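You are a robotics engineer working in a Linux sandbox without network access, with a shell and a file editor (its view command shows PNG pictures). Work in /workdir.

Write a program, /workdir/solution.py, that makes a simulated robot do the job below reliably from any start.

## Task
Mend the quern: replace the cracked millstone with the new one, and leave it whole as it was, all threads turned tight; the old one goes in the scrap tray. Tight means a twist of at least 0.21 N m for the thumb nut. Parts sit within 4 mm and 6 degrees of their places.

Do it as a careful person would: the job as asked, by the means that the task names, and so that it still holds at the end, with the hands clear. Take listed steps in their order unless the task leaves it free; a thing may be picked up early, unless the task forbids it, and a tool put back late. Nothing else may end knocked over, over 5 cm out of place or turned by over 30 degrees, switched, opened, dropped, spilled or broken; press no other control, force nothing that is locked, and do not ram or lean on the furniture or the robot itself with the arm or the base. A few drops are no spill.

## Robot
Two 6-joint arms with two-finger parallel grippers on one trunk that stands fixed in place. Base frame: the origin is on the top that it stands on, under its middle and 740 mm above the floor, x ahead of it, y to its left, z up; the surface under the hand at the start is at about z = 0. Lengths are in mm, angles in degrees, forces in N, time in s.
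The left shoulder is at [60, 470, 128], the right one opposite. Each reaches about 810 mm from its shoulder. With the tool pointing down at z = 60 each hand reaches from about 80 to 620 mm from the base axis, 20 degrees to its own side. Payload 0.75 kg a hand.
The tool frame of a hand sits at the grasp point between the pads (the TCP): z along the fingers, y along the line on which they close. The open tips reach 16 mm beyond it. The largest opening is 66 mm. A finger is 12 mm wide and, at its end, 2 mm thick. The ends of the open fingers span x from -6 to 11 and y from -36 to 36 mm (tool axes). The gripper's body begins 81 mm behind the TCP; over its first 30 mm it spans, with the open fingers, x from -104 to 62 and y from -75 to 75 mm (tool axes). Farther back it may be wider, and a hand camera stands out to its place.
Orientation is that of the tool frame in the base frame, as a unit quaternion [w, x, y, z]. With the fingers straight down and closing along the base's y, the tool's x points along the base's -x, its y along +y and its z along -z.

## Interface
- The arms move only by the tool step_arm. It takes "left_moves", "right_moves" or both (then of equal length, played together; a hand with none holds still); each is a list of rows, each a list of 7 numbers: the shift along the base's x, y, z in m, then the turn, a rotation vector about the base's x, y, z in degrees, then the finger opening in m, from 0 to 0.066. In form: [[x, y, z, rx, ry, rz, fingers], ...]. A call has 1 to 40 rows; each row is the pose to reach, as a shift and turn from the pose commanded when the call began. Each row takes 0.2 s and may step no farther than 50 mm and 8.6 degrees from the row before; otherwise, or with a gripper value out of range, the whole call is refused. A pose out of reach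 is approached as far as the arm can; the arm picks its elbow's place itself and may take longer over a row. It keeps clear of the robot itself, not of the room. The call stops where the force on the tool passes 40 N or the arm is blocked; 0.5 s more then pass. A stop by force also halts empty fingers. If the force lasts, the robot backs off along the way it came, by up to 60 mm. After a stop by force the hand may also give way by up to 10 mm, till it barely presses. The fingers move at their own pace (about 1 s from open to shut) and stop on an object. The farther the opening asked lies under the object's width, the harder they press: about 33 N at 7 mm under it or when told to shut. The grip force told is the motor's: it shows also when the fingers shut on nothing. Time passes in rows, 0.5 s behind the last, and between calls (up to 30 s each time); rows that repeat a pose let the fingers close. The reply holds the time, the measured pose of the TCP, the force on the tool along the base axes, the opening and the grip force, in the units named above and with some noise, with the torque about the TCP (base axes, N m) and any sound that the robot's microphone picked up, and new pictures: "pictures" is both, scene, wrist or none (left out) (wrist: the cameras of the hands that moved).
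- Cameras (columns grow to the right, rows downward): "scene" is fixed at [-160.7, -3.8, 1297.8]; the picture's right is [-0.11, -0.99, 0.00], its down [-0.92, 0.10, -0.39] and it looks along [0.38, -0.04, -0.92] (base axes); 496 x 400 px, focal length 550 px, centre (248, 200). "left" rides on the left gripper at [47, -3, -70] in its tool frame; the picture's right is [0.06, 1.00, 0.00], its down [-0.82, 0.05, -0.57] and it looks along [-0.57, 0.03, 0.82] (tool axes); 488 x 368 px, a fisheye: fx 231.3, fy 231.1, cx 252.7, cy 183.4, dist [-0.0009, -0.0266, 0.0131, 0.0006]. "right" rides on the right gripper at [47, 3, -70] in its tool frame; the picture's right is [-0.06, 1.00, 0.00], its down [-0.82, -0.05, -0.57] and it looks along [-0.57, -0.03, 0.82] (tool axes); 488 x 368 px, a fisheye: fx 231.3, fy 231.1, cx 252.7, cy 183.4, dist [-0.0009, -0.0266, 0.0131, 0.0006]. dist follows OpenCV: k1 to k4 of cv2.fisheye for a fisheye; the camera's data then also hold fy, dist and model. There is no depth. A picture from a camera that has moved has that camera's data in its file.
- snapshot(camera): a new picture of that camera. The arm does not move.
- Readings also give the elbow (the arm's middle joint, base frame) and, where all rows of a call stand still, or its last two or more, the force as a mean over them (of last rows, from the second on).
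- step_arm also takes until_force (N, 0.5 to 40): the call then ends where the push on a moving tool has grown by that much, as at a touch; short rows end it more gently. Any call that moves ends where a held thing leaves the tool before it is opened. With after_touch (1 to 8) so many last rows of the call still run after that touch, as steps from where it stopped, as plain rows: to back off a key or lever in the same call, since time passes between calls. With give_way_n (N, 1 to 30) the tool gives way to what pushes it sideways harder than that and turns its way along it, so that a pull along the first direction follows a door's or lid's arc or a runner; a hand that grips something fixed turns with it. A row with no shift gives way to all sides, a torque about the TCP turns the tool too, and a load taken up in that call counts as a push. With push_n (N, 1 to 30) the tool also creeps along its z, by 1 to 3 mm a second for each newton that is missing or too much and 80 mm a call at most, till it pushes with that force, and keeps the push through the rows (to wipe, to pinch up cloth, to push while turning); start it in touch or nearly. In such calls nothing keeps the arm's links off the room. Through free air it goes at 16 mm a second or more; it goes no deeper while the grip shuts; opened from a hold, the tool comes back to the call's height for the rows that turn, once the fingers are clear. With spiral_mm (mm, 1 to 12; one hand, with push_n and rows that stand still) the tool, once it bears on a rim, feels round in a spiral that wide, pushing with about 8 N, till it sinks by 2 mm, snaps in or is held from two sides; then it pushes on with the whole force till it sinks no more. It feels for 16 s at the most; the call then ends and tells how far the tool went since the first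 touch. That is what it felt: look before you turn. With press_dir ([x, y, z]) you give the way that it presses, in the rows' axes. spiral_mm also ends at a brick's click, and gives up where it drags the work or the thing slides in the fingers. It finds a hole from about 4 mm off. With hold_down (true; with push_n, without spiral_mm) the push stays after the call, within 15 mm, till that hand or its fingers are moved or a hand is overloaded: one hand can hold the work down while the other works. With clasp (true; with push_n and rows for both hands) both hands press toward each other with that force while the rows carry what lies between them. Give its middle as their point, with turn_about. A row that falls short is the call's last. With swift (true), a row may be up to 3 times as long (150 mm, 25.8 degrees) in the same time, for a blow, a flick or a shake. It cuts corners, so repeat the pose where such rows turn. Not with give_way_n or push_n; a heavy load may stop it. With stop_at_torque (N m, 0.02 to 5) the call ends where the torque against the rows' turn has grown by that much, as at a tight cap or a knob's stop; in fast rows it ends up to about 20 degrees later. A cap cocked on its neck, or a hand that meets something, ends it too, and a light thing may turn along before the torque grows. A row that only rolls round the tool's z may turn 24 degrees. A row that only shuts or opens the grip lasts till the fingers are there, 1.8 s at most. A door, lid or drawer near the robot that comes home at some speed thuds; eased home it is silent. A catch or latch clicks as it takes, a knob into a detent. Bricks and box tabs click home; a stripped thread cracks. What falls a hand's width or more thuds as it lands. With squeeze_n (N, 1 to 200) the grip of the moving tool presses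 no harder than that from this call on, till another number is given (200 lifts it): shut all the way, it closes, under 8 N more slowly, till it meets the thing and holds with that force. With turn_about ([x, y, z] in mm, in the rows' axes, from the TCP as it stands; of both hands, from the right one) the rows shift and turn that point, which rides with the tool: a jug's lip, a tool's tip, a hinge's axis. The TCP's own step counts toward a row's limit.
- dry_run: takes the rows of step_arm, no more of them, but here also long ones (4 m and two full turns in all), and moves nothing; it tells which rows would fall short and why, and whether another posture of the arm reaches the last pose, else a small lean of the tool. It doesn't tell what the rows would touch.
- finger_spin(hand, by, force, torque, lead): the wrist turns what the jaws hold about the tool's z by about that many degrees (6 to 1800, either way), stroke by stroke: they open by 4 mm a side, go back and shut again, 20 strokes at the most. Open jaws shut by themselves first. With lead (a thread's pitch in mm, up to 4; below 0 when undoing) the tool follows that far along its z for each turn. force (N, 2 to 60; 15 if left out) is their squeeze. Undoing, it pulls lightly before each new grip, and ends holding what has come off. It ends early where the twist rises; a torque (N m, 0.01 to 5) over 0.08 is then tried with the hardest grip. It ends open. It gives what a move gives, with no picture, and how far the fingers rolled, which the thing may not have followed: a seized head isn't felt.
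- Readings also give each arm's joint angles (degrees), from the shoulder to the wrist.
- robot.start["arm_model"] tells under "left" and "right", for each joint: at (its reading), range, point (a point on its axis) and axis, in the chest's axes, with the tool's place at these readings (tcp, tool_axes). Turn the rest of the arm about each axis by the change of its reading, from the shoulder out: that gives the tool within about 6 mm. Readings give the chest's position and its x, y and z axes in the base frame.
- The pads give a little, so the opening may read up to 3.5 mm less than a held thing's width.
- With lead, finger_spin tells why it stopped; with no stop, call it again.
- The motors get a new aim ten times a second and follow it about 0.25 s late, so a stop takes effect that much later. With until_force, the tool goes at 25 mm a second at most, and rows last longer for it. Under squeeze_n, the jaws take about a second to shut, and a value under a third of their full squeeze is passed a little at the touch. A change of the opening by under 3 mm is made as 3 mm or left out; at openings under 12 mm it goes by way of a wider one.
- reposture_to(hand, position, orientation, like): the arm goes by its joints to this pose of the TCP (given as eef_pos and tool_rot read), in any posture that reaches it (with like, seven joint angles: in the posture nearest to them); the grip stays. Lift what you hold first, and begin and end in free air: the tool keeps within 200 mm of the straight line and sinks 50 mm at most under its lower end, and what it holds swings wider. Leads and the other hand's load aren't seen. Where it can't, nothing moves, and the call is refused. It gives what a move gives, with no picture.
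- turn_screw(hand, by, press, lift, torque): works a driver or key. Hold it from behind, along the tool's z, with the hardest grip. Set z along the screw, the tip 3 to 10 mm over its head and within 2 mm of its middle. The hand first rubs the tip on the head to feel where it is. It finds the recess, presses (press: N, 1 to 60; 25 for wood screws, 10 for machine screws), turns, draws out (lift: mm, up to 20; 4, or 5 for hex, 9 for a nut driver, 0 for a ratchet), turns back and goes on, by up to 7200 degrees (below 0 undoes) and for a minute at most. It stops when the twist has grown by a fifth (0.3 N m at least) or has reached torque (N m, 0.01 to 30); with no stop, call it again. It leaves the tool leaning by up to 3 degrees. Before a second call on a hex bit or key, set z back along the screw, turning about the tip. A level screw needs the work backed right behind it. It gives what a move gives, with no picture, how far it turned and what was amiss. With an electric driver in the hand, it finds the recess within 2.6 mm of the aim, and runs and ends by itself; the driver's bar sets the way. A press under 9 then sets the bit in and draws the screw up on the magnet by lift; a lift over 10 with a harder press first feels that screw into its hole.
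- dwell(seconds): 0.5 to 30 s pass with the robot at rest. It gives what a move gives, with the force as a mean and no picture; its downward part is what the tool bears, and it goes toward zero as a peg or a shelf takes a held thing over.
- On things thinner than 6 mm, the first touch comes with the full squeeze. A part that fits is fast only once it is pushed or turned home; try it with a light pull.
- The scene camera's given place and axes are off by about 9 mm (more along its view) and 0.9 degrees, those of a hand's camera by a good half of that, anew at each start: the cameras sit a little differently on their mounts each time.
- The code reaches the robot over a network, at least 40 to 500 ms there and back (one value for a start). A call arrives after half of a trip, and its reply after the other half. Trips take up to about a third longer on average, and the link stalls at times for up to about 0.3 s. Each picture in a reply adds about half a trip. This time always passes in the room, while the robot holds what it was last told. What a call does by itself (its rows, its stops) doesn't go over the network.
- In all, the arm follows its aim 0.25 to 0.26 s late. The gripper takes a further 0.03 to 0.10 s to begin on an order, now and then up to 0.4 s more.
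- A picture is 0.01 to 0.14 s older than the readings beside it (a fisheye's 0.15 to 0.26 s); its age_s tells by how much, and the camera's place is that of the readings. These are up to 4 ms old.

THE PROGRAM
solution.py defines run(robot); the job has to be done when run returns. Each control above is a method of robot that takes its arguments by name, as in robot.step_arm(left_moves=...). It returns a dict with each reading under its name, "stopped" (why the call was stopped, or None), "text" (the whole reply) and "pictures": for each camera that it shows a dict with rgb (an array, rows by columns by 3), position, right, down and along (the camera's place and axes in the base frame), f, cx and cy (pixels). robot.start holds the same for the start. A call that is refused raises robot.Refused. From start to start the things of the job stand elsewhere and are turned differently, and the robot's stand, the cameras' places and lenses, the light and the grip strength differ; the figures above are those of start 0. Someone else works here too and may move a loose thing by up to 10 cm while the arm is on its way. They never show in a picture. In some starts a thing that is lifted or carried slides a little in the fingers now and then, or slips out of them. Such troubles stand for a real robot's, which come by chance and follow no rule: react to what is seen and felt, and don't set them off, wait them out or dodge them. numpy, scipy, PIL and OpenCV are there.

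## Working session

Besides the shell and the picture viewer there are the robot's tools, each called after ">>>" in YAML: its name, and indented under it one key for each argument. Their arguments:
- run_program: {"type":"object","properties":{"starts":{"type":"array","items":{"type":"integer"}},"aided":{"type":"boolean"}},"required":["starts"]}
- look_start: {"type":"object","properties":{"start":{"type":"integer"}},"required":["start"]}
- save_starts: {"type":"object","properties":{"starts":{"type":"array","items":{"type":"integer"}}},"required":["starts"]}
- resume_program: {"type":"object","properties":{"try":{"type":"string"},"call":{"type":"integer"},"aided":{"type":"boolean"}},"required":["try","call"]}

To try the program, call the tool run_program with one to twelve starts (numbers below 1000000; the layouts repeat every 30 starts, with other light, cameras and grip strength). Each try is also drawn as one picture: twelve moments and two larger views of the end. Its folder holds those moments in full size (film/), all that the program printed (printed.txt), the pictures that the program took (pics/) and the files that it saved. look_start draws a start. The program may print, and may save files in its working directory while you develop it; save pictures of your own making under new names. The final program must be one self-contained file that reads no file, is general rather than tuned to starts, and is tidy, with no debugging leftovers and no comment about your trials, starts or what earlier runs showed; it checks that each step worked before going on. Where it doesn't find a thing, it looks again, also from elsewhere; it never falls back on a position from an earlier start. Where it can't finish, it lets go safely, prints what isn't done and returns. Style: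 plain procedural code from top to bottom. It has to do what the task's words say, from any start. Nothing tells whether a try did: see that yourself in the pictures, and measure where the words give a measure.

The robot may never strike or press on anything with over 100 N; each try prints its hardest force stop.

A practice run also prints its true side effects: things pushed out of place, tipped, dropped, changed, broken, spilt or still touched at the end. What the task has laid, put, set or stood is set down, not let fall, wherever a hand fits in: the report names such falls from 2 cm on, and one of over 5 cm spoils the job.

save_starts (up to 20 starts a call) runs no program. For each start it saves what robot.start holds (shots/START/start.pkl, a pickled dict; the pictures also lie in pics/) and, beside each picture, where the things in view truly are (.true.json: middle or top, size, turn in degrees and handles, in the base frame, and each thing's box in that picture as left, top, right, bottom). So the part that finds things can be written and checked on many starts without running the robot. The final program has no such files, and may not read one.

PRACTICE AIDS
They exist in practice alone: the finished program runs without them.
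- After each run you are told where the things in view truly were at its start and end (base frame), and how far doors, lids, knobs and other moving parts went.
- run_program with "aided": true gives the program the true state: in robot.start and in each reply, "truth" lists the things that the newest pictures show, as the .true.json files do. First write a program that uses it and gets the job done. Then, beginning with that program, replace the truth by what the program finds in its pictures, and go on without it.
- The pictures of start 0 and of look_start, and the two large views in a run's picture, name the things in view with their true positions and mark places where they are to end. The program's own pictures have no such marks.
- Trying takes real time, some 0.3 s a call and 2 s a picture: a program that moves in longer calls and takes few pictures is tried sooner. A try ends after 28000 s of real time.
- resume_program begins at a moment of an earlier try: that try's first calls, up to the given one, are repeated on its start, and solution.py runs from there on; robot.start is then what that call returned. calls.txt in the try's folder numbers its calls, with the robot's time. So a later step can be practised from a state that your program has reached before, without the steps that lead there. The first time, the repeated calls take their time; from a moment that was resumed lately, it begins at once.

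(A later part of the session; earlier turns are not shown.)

```bash
cd /workdir; cat src/f_parts.py; cat hx.py stub.py final.py build.sh lg.sh sm.py drift.py ed.py
```

```text
# ---------------------------------------------------------------- the parts

def make_part(name, solids, marks, tints, period, **handling):
    """marks: points that show its colour; tints: means and spreads of log red/green and log blue/green.

    It is held at the height anchor on its axis by the tool's point pad, across its width, and then hangs
    so far below the TCP. Going onto the spindle, it may catch and should rest so high over its seat."""
    return SimpleNamespace(name=name, solids=solids, marks=np.array(marks, float), tints=np.array(tints),
                           period=period, at=None, home=None, mounted=False, **handling)


def stacked(*layers):
    """The solids of parts that sit on one axis, each at its height."""
    return [(*solid[:-2], solid[-2] + z, solid[-1] + z) for solids, z in layers for solid in solids]


def make_parts():
    red, face = [(1.25, -0.6, 0.4, 0.7), (0.55, -0.08, 0.22, 0.15)], circle(0, 0, 34, 23, 12)[0]
    bar = np.array([(-70, 0, 14), (-63, 9, 14), (-63, -9, 14), (-55, 0, 14), (-30, 0, 7), (30, 0, 7), (48, 0, 7)])
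    stone = dict(anchor=37, pad=(3, 0, 6), width=26, hang=48, squeeze=200, heavy=True, spare=28, wobble=4,
                 seat=STONE_SEAT, catch=SPINDLE_TOP - STONE_SEAT, rest=0)
    S.base = make_part("quern base", BASE, circle(0, 0, 72, 26, 12)[0], [(0.6, -0.9, 0.3, 0.5)], 90)
    S.old = make_part("cracked millstone", STONE, face, [(0.2, -0.65, 0.2, 0.3)], 120, **stone)
    S.new = make_part("new millstone", STONE, face, [(-0.02, 0.0, 0.12, 0.15)], 120, **stone)
    S.crank = make_part("crank", CRANK, bar, red, 360, anchor=18.5, pad=(2.5, 0, 0), width=30, hang=26, squeeze=200,
                        heavy=False, spare=10, wobble=2, seat=CRANK_SEAT, catch=8, rest=0)
    S.nut = make_part("thumb nut", NUT, circle(0, 0, 9.5, 12.5, 8)[0], [(0.28, -1.4, 0.2, 0.7)], 15,
                      anchor=20, pad=(0.3, 0, 0), width=30, hang=21, squeeze=20, heavy=False, spare=0, wobble=0.6,
                      seat=NUT_SEAT, catch=SPINDLE_TOP - NUT_SEAT, rest=8.3)
    S.tray = make_part("scrap tray", TRAY, circle(0, 0, 54, 4, 12)[0], [(0.02, -0.1, 0.12, 0.15)], 90, wobble=0.3)
    whole = stacked((BASE, 0), (STONE, STONE_SEAT), (CRANK, CRANK_SEAT), (NUT, NUT_SEAT))
    S.whole = make_part("quern", whole, bar + [0, 0, CRANK_SEAT], red, 360)
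    S.parts = [S.base, S.old, S.new, S.crank, S.nut, S.tray]


def screens(part):
    """The other parts, which may hide some of this one."""
    return [(p.solids, p.at) for p in S.parts if p is not part and p is not S.tray and p.at is not None]


def track_quern(view, anywhere=True):
    """Follows the quern, which slides easily, with all that sits on it. Tells whether it was seen."""
    T, sure = refine([view], BASE, S.base.at, [4, 4, 2, 0.2, 0.2, 3], screens(S.base))
    log("quern seen %.2f" % sure, show(T))
    if sure < 0.55 and anywhere:
        guesses = around(view, S.base, S.base.at[:3, 3], 100)
        T, sure = max((T, sure), search(view, S.base, guesses, [8, 8, 2, 0.2, 0.2, 8]), key=lambda fit: fit[1])
    if sure < 0.4:
        return False
    T = pose(T[:3, 3], (0, 0, yaw_of(S.base.at) + wrap(yaw_of(T) - yaw_of(S.base.at), 90)))
    for part in S.parts:
        if part.mounted:
            part.at = T @ inv(S.base.at) @ part.at
    S.base.at = T
    return True


def observe(view, part, spread, radius=0.0, guesses=()):
    """Updates a part's pose from a view; if need be, it tries the guesses and searches that far round."""
    best = refine([view], part.solids, part.at, spread, screens(part))
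    if best[1] < 0.65:
        fits = [best] + [refine([view], part.solids, T, spread, screens(part)) for T in guesses]
        fits = [(T, share * min(1, 0.5 + 2.5 * painted(view, part, T))) for T, share in fits]
        if not part.mounted:
            guesses = [part.at, *guesses] + (around(view, part, part.at[:3, 3], radius) if radius else [])
            fits.append(search(view, part, guesses, spread, screens(part), beside_quern))
        best = max(fits, key=lambda fit: fit[1])
    log(part.name, "seen %.2f" % best[1], show(best[0]), "change", gap(best[0], part.at))
    if best[1] > 0.45:
        part.at = best[0]
    return best[1] > 0.45


def tilt_stone(view, stone):
    """Finds how a loose stone leans, as it does across the board's edge. Tells whether it was seen."""
    level = pose(put(stone.at, (0, 0, 23)), (0, 0, yaw_of(stone.at)))
    guesses = [stone.at] + [level @ spin(side) @ pose(turn=(tilt, 0, 0)) @ spin(-side) @ up(-23)
                            for tilt in (7, 14) for side in range(0, 360, 45)]
    fits = [refine([view], STONE[:2], T, [15, 15, 4, 5, 5, 0.1], screens(stone)) for T in guesses]
    T, sure = max(fits, key=lambda fit: fit[1] + 0.06 * (fit is fits[0]))
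    log("stone tilt %.2f" % sure, show(T))
    if sure > 0.6:
        stone.at = T
    return sure > 0.6


def turn_stone(view, stone):
    """Finds how a stone is turned, from its three feed holes and its square."""
    def score(T):
        P, found, normals, weight = pairs = match(view, STONE[2:], T, 3, screens(stone) + [(STONE[:2], T)])
        return np.sum(weight * np.exp(-(misfit(view.lens, inv(view.at) @ T, pairs) / 1.5) ** 2) - 0.3)

    best = max((stone.at @ spin(angle) for angle in range(0, 360, 4)), key=score)
    fits = [refine([view], STONE, best @ spin(angle), [1, 1, 1, 1, 1, 5], screens(stone), reaches=(4, 3, 2, 2))[0]
            for angle in (0, 120, 240)]
    log("stone turn", [(round(yaw_of(T)), round(score(T), 1)) for T in fits])
    stone.at = max(fits, key=score)


def overview():
    """A view from the scene camera, with the hands out of the way."""
    for arm in S.arms.values():
        withdraw(arm)
    return photo()


def bare_board(view):
    """A 4 mm grid of points at the board's height, and at which of them the scene camera sees the blue board."""
    x, y = np.meshgrid(np.arange(0.0, 600, 4), np.arange(-460.0, 460, 4), indexing="ij")
    P = np.stack([x, y, 0 * x + BOARD_Z], -1)
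    pixels = project(view.lens, put(inv(view.at), P))
    colour = cv2.remap(cv2.GaussianBlur(view.rgb, (0, 0), 1), np.float32(pixels), None, cv2.INTER_LINEAR)
    blue = np.log((colour[..., 2] + 4) / (colour[..., 0] + 4))
    ring = abs(np.linalg.norm(P - S.base.at[:3, 3], axis=2) - 125) < 10
    bare = blue > np.percentile(blue[ring], 70) - 0.2
    bare &= colour[..., 2] > 0.6 * np.median(colour[ring & bare, 2])
    bare = cv2.morphologyEx(np.uint8(bare), cv2.MORPH_CLOSE, np.ones((2, 2)))
    _, labels, stats, middles = cv2.connectedComponentsWithStats(bare)
    return P, bare * ((stats[:, cv2.CC_STAT_AREA] > 300) & (middles[:, 1] > 20))[labels]


def beside_quern(T):
    return apart(T, S.base.at) > 90 or T[2, 3] > S.base.at[2, 3] + 20


def spot(view, part):
    """The likeliest pose of a loose part within the arms' reach in a view from high up, and how sure it is."""
    def in_reach(T, slack=0):
        return 70 - slack < T[0, 3] < 520 + slack and abs(T[1, 3]) < 480 + slack

    centre, radius = ((290, 0), 450) if view.arm is None else (put(view.arm.at, (-110, 0, 0))[:2], 200)
    guesses = [T for T in around(view, part, np.array([*centre, BOARD_Z]), radius) if in_reach(T, 50)]
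    T, sure = search(view, part, guesses, [30, 30, 0.1, 0.1, 0.1, 10], allowed=lambda T: in_reach(T) and beside_quern(T))
    log(part.name, "spotted %.2f" % sure, show(T))
    return T, sure


def free_places(view, arm):
    """A free place on the board for the crank and one for the nut, within the arm's reach."""
    P, bare = bare_board(view)
    room = 4 * cv2.distanceTransform(np.pad(bare, 1), cv2.DIST_L2, 5)[1:-1, 1:-1]
    distance = np.linalg.norm(P - S.base.at[:3, 3], axis=2)
    reach = np.linalg.norm(P[..., :2] - arm.points[0][:2], axis=2)
    cost = (0.02 * distance + 0.5 * (175 - distance).clip(0) + (reach - 500).clip(0) + (200 - reach).clip(0)
            + (P[..., 0] - 440).clip(0) + (100 - P[..., 0]).clip(0))
    options = []
    for yaw in np.arange(0, 180, 15):
        along = spin(yaw)[:2, 0] / 4
        fit = np.min([np.roll(room, np.round(k * along).astype(int), (0, 1)) - margin
                      for k, margin in ((-65, 20), (-30, 15), (0, 28), (30, 15), (65, 20))], 0).clip(None, 25) - cost
        for index in np.argsort(-fit, None)[:200:20]:
            crank = pose(P.reshape(-1, 3)[index], (0, 0, yaw))
            local = put(inv(crank), P)
            beside = np.hypot((abs(local[..., 0]) - 65).clip(0), local[..., 1]) - 20
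            nut = (np.minimum(room, beside) - 20).clip(None, 25) - cost
            options.append((min(fit.flat[index], nut.max()) + 0.1 * (fit.flat[index] + nut.max()), crank,
                            pose(P.reshape(-1, 3)[nut.argmax()])))
    return max(options, key=lambda option: option[0])[1:]


"""dev harness: logging proxy, checkpoints, truth comparison"""
import sys, pickle, time, copy, os
sys.path.insert(0, '/workdir')
import numpy as np
import core
from core import *
np.set_printoptions(precision=1, suppress=True, linewidth=200)
class Proxy:
    def __init__(s, robot):
        s.r = robot; s.start = robot.start; s.Refused = robot.Refused; s.n = 0; s.log = []; s.T = {}; s.f = open('log.txt', 'w'); s.last = robot.start; s.t0 = time.time(); s.cpu = time.process_time()
        s.note(robot.start)
    def note(s, r):
        for t in r.get('truth') or []: s.T[t['name']] = t
    def __getattr__(s, name):
        def f(**kw):
            r = getattr(s.r, name)(**kw); s.n += 1; s.note(r)
            if 'time' in r: s.last = r
            s.log.append((s.n, name, kw, dict(r)))
            h = 'left' if 'left_moves' in kw or kw.get('hand') == 'left' else 'right' if 'right_moves' in kw or kw.get('hand') == 'right' else None
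            line = f"{s.n} {name} t={r.get('time')} " + ' '.join(f'{k}={v}' for k, v in kw.items() if not k.endswith('_moves') and k not in ('pictures', 'position', 'orientation'))
            if h:
                a = copy.copy(S.arms[h]); read_arm(a, r)
                line += f" {h[0]} rows={len(kw.get(h+'_moves', []))} at={a.at[:3,3]} tilt={gap(a.at, spin(yaw_of(a.at)+180)@DOWN)[3:5]} j7={a.q[5]:.1f} F={r[h+'_wrist_force']} T={r[h+'_torque']} w={r[h+'_grip_width']}/{r[h+'_grip_force']}"
            if r.get('stopped'): line += ' STOPPED ' + r['stopped']
            for l in r['text'].split('\n'):
                k = l.split(':')[0]
                if not (k.startswith(('time', 'stops so far', 'chest', 'left_', 'right_', 'taken', 'stopped')) or 'joints allow' in k): line += ' # ' + l
            print(line, file=s.f, flush=True)
            return r
        return f
def log(*a):
    print('   ', *a, file=S.robot.f, flush=True)
def say(*a):
    print(*a); log(*a)
def tr(*names):
    for n in names:
        t = S.robot.T.get(n)
        if t: log('truth', n, t['centre'], 'yaw', t['yaw'], 'tilt', t['tilt'])
def save(name):
    d = {k: v for k, v in S.__dict__.items() if k != 'robot'}
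    pickle.dump((S.robot.n, d), open(f'ck_{name}.pkl', 'wb')); say('CHECKPOINT', name, S.robot.n)
def load(robot, path):
    n, d = pickle.load(open('/workdir/runs/' + path, 'rb')); S.__dict__.update(d); S.robot = Proxy(robot); S.robot.n = n
def finish():
    pickle.dump((S.robot.start, S.robot.log), open('log.pkl', 'wb'))
    say('calls', S.robot.n, 'real', round(time.time() - S.robot.t0), 'cpu', round(time.process_time() - S.robot.cpu))
def show(T): return f"{T[:3,3]} yaw {yaw_of(T):.1f} tilt {tilt_of(T):.1f}"
def draw(view, items, scale=3):
    im = cv2.resize(view.rgb[:, :, ::-1].copy(), None, fx=scale, fy=scale, interpolation=cv2.INTER_CUBIC).clip(0,255)
    im = (255*(im/255.)**0.7).astype(np.uint8)
    m=cv2.resize(view.clear,None,fx=scale,fy=scale,interpolation=cv2.INTER_NEAREST)
    cv2.drawContours(im,cv2.findContours(m,cv2.RETR_LIST,cv2.CHAIN_APPROX_NONE)[0],-1,(255,0,255),1)
    for px, col in items:
        for x, y in px:
            if abs(x) < 2000 and abs(y) < 2000: cv2.circle(im, (int(round((x+.5)*scale-.5)), int(round((y+.5)*scale-.5))), 1, col, -1)
    return im
core.log = log; core.show = show; core.say = say; core.tr = tr; core.save = save
VIEWS = []
_photo = core.photo
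def photo(arm=None):
    v = _photo(arm); v.n = S.robot.n; v.state = {p.name: (None if p.at is None else p.at.copy(), p.mounted) for p in S.parts}; v.tool = None if arm is None else arm.at.copy()
    VIEWS.append(v); return v
core.photo = photo
_finish = finish
def finish():
    pickle.dump([copy.copy(v) for v in VIEWS], open('views.pkl', 'wb')); _finish()

def reload_parts():
    old = {p.name: p for p in S.parts}; make_parts()
    for p in S.parts: p.at, p.mounted = old[p.name].at, old[p.name].mounted
    for a in S.arms.values():
        if a.load is not None: a.load = [p for p in S.parts if p.name == a.load.name][0]
_observe = core.observe
def observe(view, part, *a, **k):
    r = _observe(view, part, *a, **k); view.after = {p.name: (None if p.at is None else p.at.copy(), p.mounted) for p in S.parts}; return r
core.observe = observe

ALL = ('quern base', 'millstone', 'cracked millstone', 'quern crank', 'thumb nut', 'scrap tray')
def devrun(robot, ck=None, first=0, before=None):
    try:
        if ck:
            load(robot, ck); reload_parts()
            if before: before()
        else:
            prepare(Proxy(robot)); log([(a.offsets, a.mount[:3, 3]) for a in S.arms.values()], show(S.base.at)); tr(*ALL); save('0')
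        for k, (name, action) in enumerate(STEPS):
            if k >= first:
                action(); tr(*ALL); save(str(k + 1))
        say('mended')
        let_go()
    finally:
        finish()
import sys; sys.path.insert(0, '/workdir')
from hx import *
def run(robot): devrun(robot)
import re
src = open('/workdir/core.py').read().split('\n')
out = [l for l in src if not re.match(r'\s*(log|tr|say|save)\(', l)]
text = '\n'.join(out).rstrip('\n') + '\n'
assert not re.search(r'\b(log|tr|show|say|save)\(', text.replace('np.log(', ''))
open('/workdir/solution.py', 'w').write(text)
print(len(out), 'lines; longest', max(map(len, out)))
cd /workdir; cat $(ls src/[a-y]_*.py) > core.py
#!/bin/sh
# lg.sh run from to
awk -v a=${2:-0} -v b=${3:-99999} '/^[0-9]/{n=$1} n>=a&&n<=b' /workdir/runs/$1/log.txt | grep -v '^[0-9]* dwell\|^[0-9]* snapshot' | sed 's/step_arm //; s/ t=[0-9.]* //; s/ T=\[[^,]*,[^,]*,\([^]]*\)\]/ Tz=\1/; s/squeeze_n=200//; s/  */ /g' | cut -c1-${4:-260}
"""sm.py runs... : compact summary"""
import sys,re,glob
for run in sys.argv[1:]:
  for d in sorted(glob.glob('/workdir/runs/'+run+'*')):
    try: L=open(d+'/log.txt').read().split('\n')
    except FileNotFoundError: print(d,'no log'); continue
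    print('==',d.split('/')[-1]); n=0; ck=[]; low=[]; other=[]; fmax=(0,0); hov=0; t=0
    for l in L:
        m=re.match(r'(\d+) (\w+) t=([\d.]+|None)',l)
        if m:
            n=int(m[1]); t=m[3] if m[3]!='None' else t
            f=re.search(r'F=\[([^\]]*)\]',l)
            if f: fmax=max(fmax,(round(sum(float(x)**2 for x in f[1].split(','))**.5),n))
            if 'STOPPED' in l and 'torque grew' not in l: other.append(f'{n} '+l[l.index('STOPPED'):][:90])
            if ' # ' in l and 'reposture' not in l: other.append(f'{n} '+l[l.index(' # '):][:110])
            continue
        l=l.strip()
        if l.startswith('CHECKPOINT'): ck.append(l.split()[2])
        m=re.search(r'^(.*) (seen|spotted) ([\d.]+)',l)
        if m and float(m[3])<0.5: low.append(f'{n}:{m[1].split()[-1]}:{m[3]}')
        if l.startswith('slip_on'): w=l.split(); other.append(f'{n} on{w[1]}{w[2][0]} {float(w[3]):.1f}')
        if l.startswith('stroke from') and 'True' in l: other.append(f'{n} tight {l.split()[-1]}')
        if l.startswith(('!','mended','calls')): other.append(f'{n} {l}')
    print(' ck',' '.join(ck),'t',t,'fmax',fmax); 
    if low: print(' low',' '.join(low[:25]))
    print(' ',' | '.join(other[:30]))
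    p=[l for l in open(d+'/printed.txt').read().split('\n') if l and not l.startswith(('CHECK','mended','calls'))]
    if p: print('  P:',' / '.join(x.strip() for x in p[-4:])[:400])
import glob,re,sys,numpy as np
for f in sorted(glob.glob('runs/*/log.txt')):
    if f[5:8] < sys.argv[1]: continue
    out=[];last=None;first=None;cks=[]
    for l in open(f):
        m=re.search(r'truth quern base \[(.*?), (.*?), .*yaw (\S+)',l)
        if m:
            last=np.array([float(x) for x in m.groups()]); first=last if first is None else first
        if 'CHECKPOINT' in l and last is not None:
            cks.append((l.split()[1],last))
    if cks:
        p=first;s=''
        for k,c in cks:
            d=c-p;p=c
            if k!='0': s+=f' {k}:{np.hypot(*d[:2]):4.0f}/{d[2]:3.0f}'
        d=last-first
        print(f[5:-8].ljust(14),f'total {np.hypot(*d[:2]):4.0f} {d[2]:4.0f} |',s)
def sub(f,a,b,n=1):
    f='/workdir/src/'+f+'.py'
    s=open(f).read(); assert s.count(a)>=1,(f,a); assert n==0 or s.count(a)==n,(f,a,s.count(a)); open(f,'w').write(s.replace(a,b))
def cut(f,a,b,new):
    f='/workdir/src/'+f+'.py'
    s=open(f).read(); i=s.index(a); j=s.index(b,i) if b else len(s); open(f,'w').write(s[:i]+new+s[j:])
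```

```bash
cd /workdir; sh lg.sh 038_start73 55 180 230 | head -150
```

```text
55 r rows=18 at=[231.4 31.3 220.5] tilt=[17.4 -5.9] j7=100.5 F=[-1.7, -4.9, -1.9] Tz= -0.02 w=66.1/0.0
56 r rows=19 at=[240.8 58.9 218.4] tilt=[ 8.7 -2.8] j7=150.2 F=[-1.6, -8.1, -3.4] Tz= 0.0 w=66.1/0.0
59 r rows=15 at=[241. 58.5 209.8] tilt=[ 7.3 -2.3] j7=70.2 F=[1.9, 7.7, 1.1] Tz= 0.04 w=66.1/0.0
62 r rows=13 at=[239.1 57.2 220. ] tilt=[ 9.6 -3.3] j7=0.2 F=[2.9, 8.2, 2.5] Tz= 0.01 w=66.1/0.0
65 r rows=18 at=[ 359. -106.3 267.4] tilt=[ 5.4 -4.7] j7=0.1 F=[-3.5, -3.4, -3.1] Tz= 0.01 w=66.1/0.0
66 r rows=16 at=[ 288.2 -446.1 258.3] tilt=[ 0.3 -1.3] j7=0.1 F=[3.0, 0.1, 1.8] Tz= 0.0 w=66.1/0.1
 new millstone spotted 0.78 [192.6 323.1 11. ] yaw 13.9 tilt 0.0
 scrap tray spotted 0.62 [ 226.2 -130.6 11. ] yaw -1.4 tilt 0.0
 [(array([-0.5, 0.8, -1. , -0.1, -0.2, -1.9]), array([ 49. , 0.2, -77.4])), (array([-1.5, 0.6, -1.3, 2.7, 0.3, 1. ]), array([ 43.4, 6.8, -68.4]))] [257.3 80.9 11. ] yaw -83.5 tilt 0.0
 truth quern base [253.0, 71.0, 75.0] yaw -83.0 tilt 0
 truth millstone [185.0, 324.0, 40.0] yaw 13.0 tilt 0
 truth cracked millstone [252.0, 81.0, 94.0] yaw -83.0 tilt 0
 truth quern crank [252.0, 79.0, 140.0] yaw -83.0 tilt 0
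 truth thumb nut [252.0, 81.0, 130.0] yaw -83.0 tilt 0
 truth scrap tray [222.0, -131.0, 22.0] yaw -91.0 tilt 0
 CHECKPOINT 0 70
73 l rows=17 at=[257.5 81.1 192.4] tilt=[ 0.2 -0. ] j7=1.9 F=[-2.0, 3.8, -0.7] Tz= 0.0 w=44.1/0.2
74 l rows=3 at=[258.5 80.1 169. ] tilt=[ 0.1 -0.1] j7=1.8 F=[-0.4, -0.1, 2.1] Tz= -0.01 w=44.1/0.1
75 reposture_tohand=left l rows=0 at=[258.5 80.3 168.6] tilt=[ 0.2 -0. ] j7=1.7 F=[0.3, -1.1, 1.3] Tz= -0.02 w=44.1/0.0
 quern seen 0.86 [257.4 80.7 10.6] yaw -83.7 tilt 0.0
 thumb nut seen 0.79 [257.6 80.5 123.4] yaw -83.7 tilt 0.0 change [ 0.2 -0.2 0.7 0. 0. -0. ]
78 l rows=9 at=[258.5 81. 167.1] tilt=[0.4 0.1] j7=-159.8 F=[0.3, 0.2, 0.9] Tz= 0.0 w=44.1/0.1
79 l rows=6 at=[257.5 82.1 148.2] tilt=[0.2 0. ] j7=-159.8 F=[1.1, -0.3, 1.3] Tz= -0.05 w=44.1/0.1
80 l rows=3 at=[258. 81.2 142.8] tilt=[-0.1 -0.1] j7=-159.9 F=[-0.1, -0.4, 0.7] Tz= 0.0 w=44.1/0.1
 quern seen 0.86 [256.7 81. 10.3] yaw -83.5 tilt 0.1
 thumb nut seen 0.89 [256.8 81.1 123.1] yaw -83.5 tilt 0.0 change [ 0.1 0.1 -0.1 -0. 0. -0. ]
83squeeze_n=20 l rows=2 at=[257.6 80.5 141.7] tilt=[-0.4 -0. ] j7=-159.8 F=[1.5, -0.9, 8.0] Tz= 0.02 w=28.7/17.5
84 l rows=8 at=[257.3 81. 142.3] tilt=[-0.2 0.1] j7=-0.2 F=[0.3, 0.9, 10.9] Tz= -0.02 w=28.3/19.5
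85 l rows=8 at=[257.4 80.1 142.9] tilt=[-0.4 -0.1] j7=159.5 F=[-1.8, 1.6, 4.9] Tz= 0.0 w=28.3/18.9
 stroke from 0.5906388793893171
 truth thumb nut [252.0, 81.0, 132.0] yaw -128.0 tilt 0
 truth quern base [253.0, 71.0, 75.0] yaw -83.0 tilt 0
86 l rows=2 at=[257.6 80.3 142.9] tilt=[-0.4 -0.2] j7=159.6 F=[1.0, -0.4, -0.6] Tz= 0.01 w=44.4/0.0
87 l rows=8 at=[257.1 80.5 140.2] tilt=[0.1 0. ] j7=0.9 F=[0.0, 1.0, 0.1] Tz= -0.03 w=44.4/0.0
88 l rows=8 at=[257.2 82.4 138.2] tilt=[0.4 0.3] j7=-158.6 F=[-1.0, 4.1, 1.5] Tz= 0.15 w=44.8/1.6
89 l rows=3 at=[256.9 80.6 142.5] tilt=[-0.5 -0.2] j7=-158.8 F=[1.9, -1.4, -1.0] Tz= -0.01 w=44.4/0.0
 quern seen 0.78 [256.8 81. 10.8] yaw -83.6 tilt 0.1
 thumb nut seen 0.95 [256.9 81. 124.3] yaw -83.6 tilt 0.0 change [ 0.1 -0.1 0.6 0. -0. -0. ]
92squeeze_n=20 l rows=2 at=[256.8 81.4 143.1] tilt=[-0.4 -0.3] j7=-159.2 F=[1.6, -3.3, 0.3] Tz= -0.04 w=29.0/17.4
93 l rows=8 at=[257.6 79.9 143.9] tilt=[-0.8 -0.6] j7=-0.1 F=[1.5, -3.9, -1.1] Tz= -0.01 w=29.0/17.7
94 l rows=8 at=[257.4 81.3 144.2] tilt=[-0.5 -0.3] j7=159.4 F=[-0.4, 1.8, 0.1] Tz= 0.01 w=29.0/18.0
 stroke from 1.2376996913829572
 truth thumb nut [252.0, 81.0, 133.0] yaw -168.0 tilt 0
 truth quern base [253.0, 71.0, 75.0] yaw -83.0 tilt 0
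95 l rows=2 at=[256.8 81.2 144.4] tilt=[-0.7 -0.4] j7=159.9 F=[0.7, -0.2, -0.2] Tz= 0.0 w=44.1/0.0
96 l rows=8 at=[256.5 80.5 145.2] tilt=[-0.7 -0.4] j7=0.6 F=[1.0, -1.2, -0.2] Tz= 0.0 w=44.1/0.0
97 l rows=8 at=[256.3 80.7 145.5] tilt=[-0.8 -0.3] j7=-159.6 F=[1.1, -1.5, -1.7] Tz= -0.01 w=44.1/0.1
98 l rows=2 at=[256.2 81.2 142.1] tilt=[-0.1 -0.1] j7=-159.8 F=[-2.0, 4.0, -0.7] Tz= 0.01 w=44.1/0.2
99 l rows=2 at=[256. 81.7 143.2] tilt=[0. 0.1] j7=-159.8 F=[-1.6, 3.3, -1.4] Tz= -0.01 w=44.1/0.0
100 l rows=2 at=[257.1 81.2 145.5] tilt=[0.2 0.1] j7=-159.8 F=[-2.1, 3.0, -1.3] Tz= -0.01 w=44.1/0.0
 quern seen 0.75 [256.9 81. 11.5] yaw -83.6 tilt 0.1
 thumb nut seen 0.92 [257. 81. 125.7] yaw -83.6 tilt 0.0 change [ 0.1 -0. 0.9 -0. -0. 0. ]
103squeeze_n=20 l rows=2 at=[257.1 80.8 145.6] tilt=[ 0.3 -0. ] j7=-159.4 F=[-2.5, 3.5, 1.0] Tz= 0.03 w=29.0/18.2
104 l rows=8 at=[257.5 80.2 146. ] tilt=[-0. 0.1] j7=-0.0 F=[-1.3, 2.3, 3.4] Tz= 0.0 w=29.0/18.0
105 l rows=8 at=[257.3 81. 146.3] tilt=[0.3 0. ] j7=159.7 F=[-1.9, 2.3, 8.3] Tz= -0.02 w=29.0/18.3
 stroke from 2.0913428297558596
 truth thumb nut [252.0, 81.0, 134.0] yaw 150.0 tilt 0
 truth quern base [253.0, 71.0, 75.0] yaw -83.0 tilt 0
106 l rows=2 at=[257.5 81.1 146.4] tilt=[ 0.3 -0.1] j7=159.8 F=[0.3, 0.0, -0.7] Tz= -0.01 w=44.1/0.0
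107 l rows=8 at=[257.8 80.7 145.4] tilt=[0.1 0. ] j7=0.5 F=[-0.3, 1.6, -0.2] Tz= 0.06 w=44.1/0.1
108 l rows=8 at=[258.1 80.8 145.4] tilt=[ 0.3 -0. ] j7=-159.2 F=[-0.8, 1.4, 0.1] Tz= 0.03 w=44.1/0.0
109 l rows=2 at=[258. 81. 145.3] tilt=[ 0.3 -0. ] j7=-159.4 F=[0.1, 1.5, 0.2] Tz= 0.0 w=44.1/0.1
110 l rows=2 at=[256.7 80.3 145.2] tilt=[ 0.3 -0. ] j7=-159.2 F=[-0.1, 0.6, 1.0] Tz= -0.03 w=44.1/0.0
111 l rows=2 at=[255.2 81.3 144.8] tilt=[0.7 0.4] j7=-159.1 F=[-2.5, 3.1, -0.9] Tz= -0.05 w=44.1/0.0
112 l rows=2 at=[256.8 80.6 145.2] tilt=[0.3 0.3] j7=-159.3 F=[2.6, -4.8, 0.0] Tz= 0.01 w=44.1/0.0
 quern seen 0.77 [256.9 80.8 10.8] yaw -83.6 tilt 0.0
 thumb nut seen 0.95 [257. 80.8 126.8] yaw -83.6 tilt 0.0 change [ 0. 0. 1.7 0. -0. 0. ]
115squeeze_n=20 l rows=2 at=[257. 81. 145.5] tilt=[0.1 0.3] j7=-159.4 F=[1.9, -4.0, -0.4] Tz= 0.0 w=28.3/19.5
116 l rows=8 at=[258. 79.9 146.1] tilt=[-0.3 -0.1] j7=0.0 F=[2.0, -3.3, -0.2] Tz= 0.0 w=28.3/19.5
117 l rows=8 at=[257.2 81. 146.6] tilt=[-0. 0.] j7=159.6 F=[-0.4, -0.3, 0.5] Tz= -0.06 w=28.3/19.1
 stroke from 3.750228302636984
 truth thumb nut [252.0, 81.0, 136.0] yaw 109.0 tilt 0
 truth quern base [253.0, 71.0, 75.0] yaw -83.0 tilt 0
118 l rows=2 at=[257.2 81.1 146.8] tilt=[-0.1 0. ] j7=160.1 F=[1.0, -0.3, -0.7] Tz= 0.01 w=44.4/0.1
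119 l rows=9 at=[257.1 81.3 147.9] tilt=[-0.1 0.2] j7=0.6 F=[0.1, -0.2, -1.5] Tz= 0.0 w=44.4/0.1
120 l rows=9 at=[257. 81.3 148.3] tilt=[-0.1 0.2] j7=-159.6 F=[0.3, -0.8, -1.5] Tz= -0.02 w=44.4/0.0
121 l rows=2 at=[257.3 80.8 148.4] tilt=[-0.2 0. ] j7=-159.7 F=[0.6, -1.6, -0.5] Tz= -0.02 w=44.4/0.1
122 l rows=2 at=[257.5 80.3 147.9] tilt=[-0.5 0. ] j7=-159.8 F=[1.9, -3.7, 1.0] Tz= 0.0 w=44.4/0.1
123 l rows=2 at=[256.9 80.8 145.4] tilt=[ 0. -0.1] j7=-159.0 F=[-0.2, 0.4, 1.1] Tz= -0.02 w=44.4/0.1
124 l rows=2 at=[256.9 81.3 145. ] tilt=[ 0.2 -0.1] j7=-158.9 F=[0.8, -3.2, -0.8] Tz= 0.01 w=44.4/0.1
125 l rows=2 at=[256.6 81.1 145.2] tilt=[0.1 0. ] j7=-159.5 F=[1.8, -3.1, -0.7] Tz= -0.02 w=44.4/0.1
 quern seen 0.76 [256.9 80.8 10.9] yaw -83.6 tilt 0.0
 thumb nut seen 0.95 [256.9 80.8 128.1] yaw -83.6 tilt 0.0 change [-0. 0. 1.3 -0. -0. -0. ]
128 l rows=2 at=[256.4 81.6 146.2] tilt=[0.3 0.1] j7=-159.5 F=[-0.9, -0.5, -3.1] Tz= 0.01 w=44.4/0.1
129 l rows=2 at=[256.2 81.8 147.2] tilt=[0.1 0. ] j7=-159.0 F=[-0.2, -1.4, -1.5] Tz= 0.01 w=44.4/0.0
130 l rows=2 at=[256.7 81.2 149. ] tilt=[ 0. -0.1] j7=-159.3 F=[0.7, -0.8, -2.3] Tz= 0.0 w=44.4/0.1
 quern seen 0.78 [257. 80.8 10.8] yaw -83.5 tilt 0.0
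 thumb nut seen 0.94 [257.1 80.8 128.5] yaw -83.5 tilt 0.0 change [ 0. 0. 0.5 -0. -0. -0. ]
133squeeze_n=20 l rows=2 at=[256.8 81.1 149.9] tilt=[-0.2 -0.2] j7=-159.5 F=[1.9, -3.2, 0.2] Tz= 0.01 w=29.0/17.7
134 l rows=8 at=[257.6 79.9 150.5] tilt=[-0.6 -0.2] j7=-0.1 F=[1.9, -4.3, -0.8] Tz= -0.03 w=29.0/17.9
135 l rows=8 at=[257.4 81.4 151. ] tilt=[-0.4 -0.2] j7=159.8 F=[0.6, -0.1, -0.3] Tz= -0.02 w=29.0/17.8
 stroke from 5.562280443978636
 truth thumb nut [252.0, 81.0, 137.0] yaw 68.0 tilt 0
 truth quern base [253.0, 71.0, 75.0] yaw -83.0 tilt 0
136 l rows=2 at=[257.1 81.2 151.3] tilt=[-0.4 -0.1] j7=160.1 F=[0.5, -0.5, -0.9] Tz= 0.0 w=44.1/0.0
137 l rows=9 at=[256.8 80.9 151.8] tilt=[-0.5 -0.1] j7=0.4 F=[0.8, -1.9, 0.0] Tz= 0.0 w=44.1/0.1
138 l rows=9 at=[257.3 80.7 152.2] tilt=[-0.7 -0.3] j7=-159.6 F=[-0.1, -1.3, -1.6] Tz= -0.01 w=44.1/0.0
139 l rows=2 at=[256.9 80.7 149. ] tilt=[-0.1 -0.1] j7=-159.5 F=[-0.9, 2.6, -0.3] Tz= 0.01 w=44.1/0.1
 quern seen 0.75 [257. 80.7 10.7] yaw -83.5 tilt 0.0
 thumb nut seen 0.97 [256.9 80.8 129.6] yaw -83.5 tilt 0.0 change [-0. 0.1 1.1 -0. -0. 0. ]
142squeeze_n=20 l rows=2 at=[257.1 80.8 148.8] tilt=[-0.1 -0. ] j7=-159.6 F=[-1.5, 2.0, 3.1] Tz= 0.0 w=29.0/17.3
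143 l rows=8 at=[257.7 80.2 149.3] tilt=[-0.2 -0.2] j7=-0.2 F=[-0.8, 1.9, 5.1] Tz= -0.03 w=29.0/17.4
144 l rows=8 at=[257.3 80.7 149.8] tilt=[ 0.1 -0.2] j7=159.8 F=[-1.0, 2.1, 5.4] Tz= -0.06 w=28.7/19.4
 stroke from 6.642301248059411
 truth thumb nut [252.0, 81.0, 138.0] yaw 25.0 tilt 0
 truth quern base [253.0, 71.0, 75.0] yaw -83.0 tilt 0
145 l rows=2 at=[257.5 80.8 149.8] tilt=[ 0.2 -0.2] j7=159.8 F=[-0.1, 1.2, -0.4] Tz= 0.0 w=43.8/0.1
146 l rows=8 at=[256.8 79.3 147.6] tilt=[-0.2 -0. ] j7=0.0 F=[1.0, -1.4, 1.5] Tz= 0.01 w=43.8/0.0
147 l rows=8 at=[256.8 80.3 146.6] tilt=[0.1 0. ] j7=-159.5 F=[-0.6, 1.3, -0.7] Tz= -0.03 w=43.8/0.1
148 l rows=2 at=[257.1 81.6 149.1] tilt=[0. 0.1] j7=-160.0 F=[1.6, -4.6, -0.9] Tz= 0.03 w=43.8/0.0
 quern seen 0.77 [256.9 81. 10.7] yaw -83.6 tilt 0.0
 thumb nut seen 0.94 [257. 81. 130.8] yaw -83.6 tilt 0.0 change [ 0.1 -0.1 1.2 0. 0. 0. ]
151squeeze_n=20 l rows=2 at=[256.2 81.7 149.6] tilt=[0.2 0. ] j7=-159.8 F=[2.9, -4.6, 0.1] Tz= 0.02 w=28.7/18.9
152 l rows=8 at=[257.9 79.8 150.4] tilt=[-0.6 -0.4] j7=-0.3 F=[1.9, -3.8, 0.3] Tz= -0.01 w=28.7/18.0
153 l rows=8 at=[257.4 81.4 150.7] tilt=[-0.2 -0.2] j7=159.6 F=[2.0, -1.7, -0.1] Tz= 0.02 w=28.7/17.7
 stroke from 7.883707835224044
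 truth thumb nut [252.0, 81.0, 140.0] yaw -12.0 tilt 0
 truth quern base [253.0, 71.0, 75.0] yaw -83.0 tilt 0
154 l rows=4 at=[256.8 82.9 156.9] tilt=[0.3 0.3] j7=159.9 F=[0.8, -0.8, -3.2] Tz= 0.0 w=28.7/17.5
155 l rows=3 at=[256.6 83.8 166.6] tilt=[0.3 0.3] j7=159.8 F=[0.6, -1.2, -2.4] Tz= -0.06 w=28.7/18.1
156 l rows=4 at=[256.7 83. 185. ] tilt=[0.3 0.3] j7=160.0 F=[0.8, -0.8, -2.9] Tz= -0.06 w=28.7/17.6
 thumb nut seen 0.89 [256.6 82.6 166.7] yaw -123.5 tilt 0.3 change [-0.2 0.8 0.2 0. 0. -0. ]
159 l rows=2 at=[257.4 82.1 202. ] tilt=[0. 0.1] j7=160.2 F=[0.7, -0.8, -2.3] Tz= 0.01 w=28.7/17.5
160 l rows=18 at=[304.5 196.7 205.1] tilt=[-0.7 -0.6] j7=60.9 F=[2.0, -3.6, 0.1] Tz= 0.02 w=28.7/17.6
161 l rows=12 at=[327. 264.9 199.5] tilt=[-0.6 -0.3] j7=3.1 F=[2.4, -3.1, 1.1] Tz= 0.02 w=28.7/17.8
162 l rows=11 at=[327.8 264.2 60.3] tilt=[-0. 0.1] j7=2.6 F=[-0.1, -0.8, 1.7] Tz= 0.01 w=28.7/17.4
 thumb nut seen 0.68 [327.6 264.5 40.4] yaw 104.6 tilt 0.1 change [ 0.1 -0.2 -0.8 0. -0. -0. ]
165 l rows=5 at=[327.4 264.3 42.8] tilt=[-0.1 -0. ] j7=3.3 F=[0.6, -0.3, 1.7] Tz= 0.03 w=28.7/17.8
166 l rows=3 at=[327.2 264.5 37.5] tilt=[-0.1 -0. ] j7=3.3 F=[-0.5, -1.1, 0.9] Tz= 0.01 w=28.7/17.4
167 l rows=2 at=[328. 264.3 32.9] tilt=[-0.1 0.3] j7=2.3 F=[-0.7, 0.3, 1.4] Tz= -0.01 w=28.7/17.5
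168 l rows=2 at=[327.9 264.4 28.4] tilt=[-0.3 0.2] j7=2.7 F=[-1.1, 0.2, 7.3] Tz= 0.02 w=28.7/17.8
169 l rows=2 at=[327.9 264.3 28. ] tilt=[-0.1 -0. ] j7=3.1 F=[-3.7, 2.4, 14.9] Tz= 0.02 w=28.7/18.0
170 l rows=2 at=[328. 264.2 28. ] tilt=[ 0. -0.1] j7=3.2 F=[-2.9, 2.3, 10.1] Tz= 0.01 w=28.3/17.6
 thumb nut seen 0.86 [328.3 264.2 8.6] yaw 105.1 tilt 0.2 change [ 0.3 -0.2 0.1 -0. -0. -0. ]
173 l rows=2 at=[328.1 264.3 28.1] tilt=[ 0.2 -0.3] j7=3.6 F=[1.0, 0.2, -0.2] Tz= 0.02 w=51.4/0.0
174 l rows=4 at=[327.1 264.9 72.8] tilt=[ 0.3 -0.1] j7=3.5 F=[1.4, -1.0, -2.7] Tz= -0.01 w=51.4/0.0
 thumb nut seen 0.72 [327.8 264.8 9.5] yaw 105.1 tilt 0.2 change [-0.5 0.6 0.9 -0. -0. -0. ]
 truth quern base [253.0, 71.0, 75.0] yaw -83.0 tilt 0
 truth millstone [185.0, 324.0, 40.0] yaw 13.0 tilt 0
 truth cracked millstone [252.0, 80.0, 94.0] yaw -164.0 tilt 0
 truth quern crank [250.0, 80.0, 140.0] yaw -168.0 tilt 0
 truth thumb nut [322.0, 265.0, 18.0] yaw -143.0 tilt 0
 truth scrap tray [222.0, -131.0, 22.0] yaw -91.0 tilt 0
 CHECKPOINT 1 176
177 l rows=6 at=[326.8 265.4 193. ] tilt=[ 0.3 -0.1] j7=3.2 F=[0.5, -1.4, -1.8] Tz= 0.0 w=51.4/0.0
178 l rows=9 at=[255.6 79.2 190.7] tilt=[0.3 0.4] j7=-18.6 F=[0.0, 3.3, -1.0] Tz= 0.01 w=51.4/0.1
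179 l rows=2 at=[257.6 75.9 179.7] tilt=[-0.2 -0. ] j7=-18.6 F=[-0.6, -1.0, 1.7] Tz= -0.03 w=51.4/0.0
```

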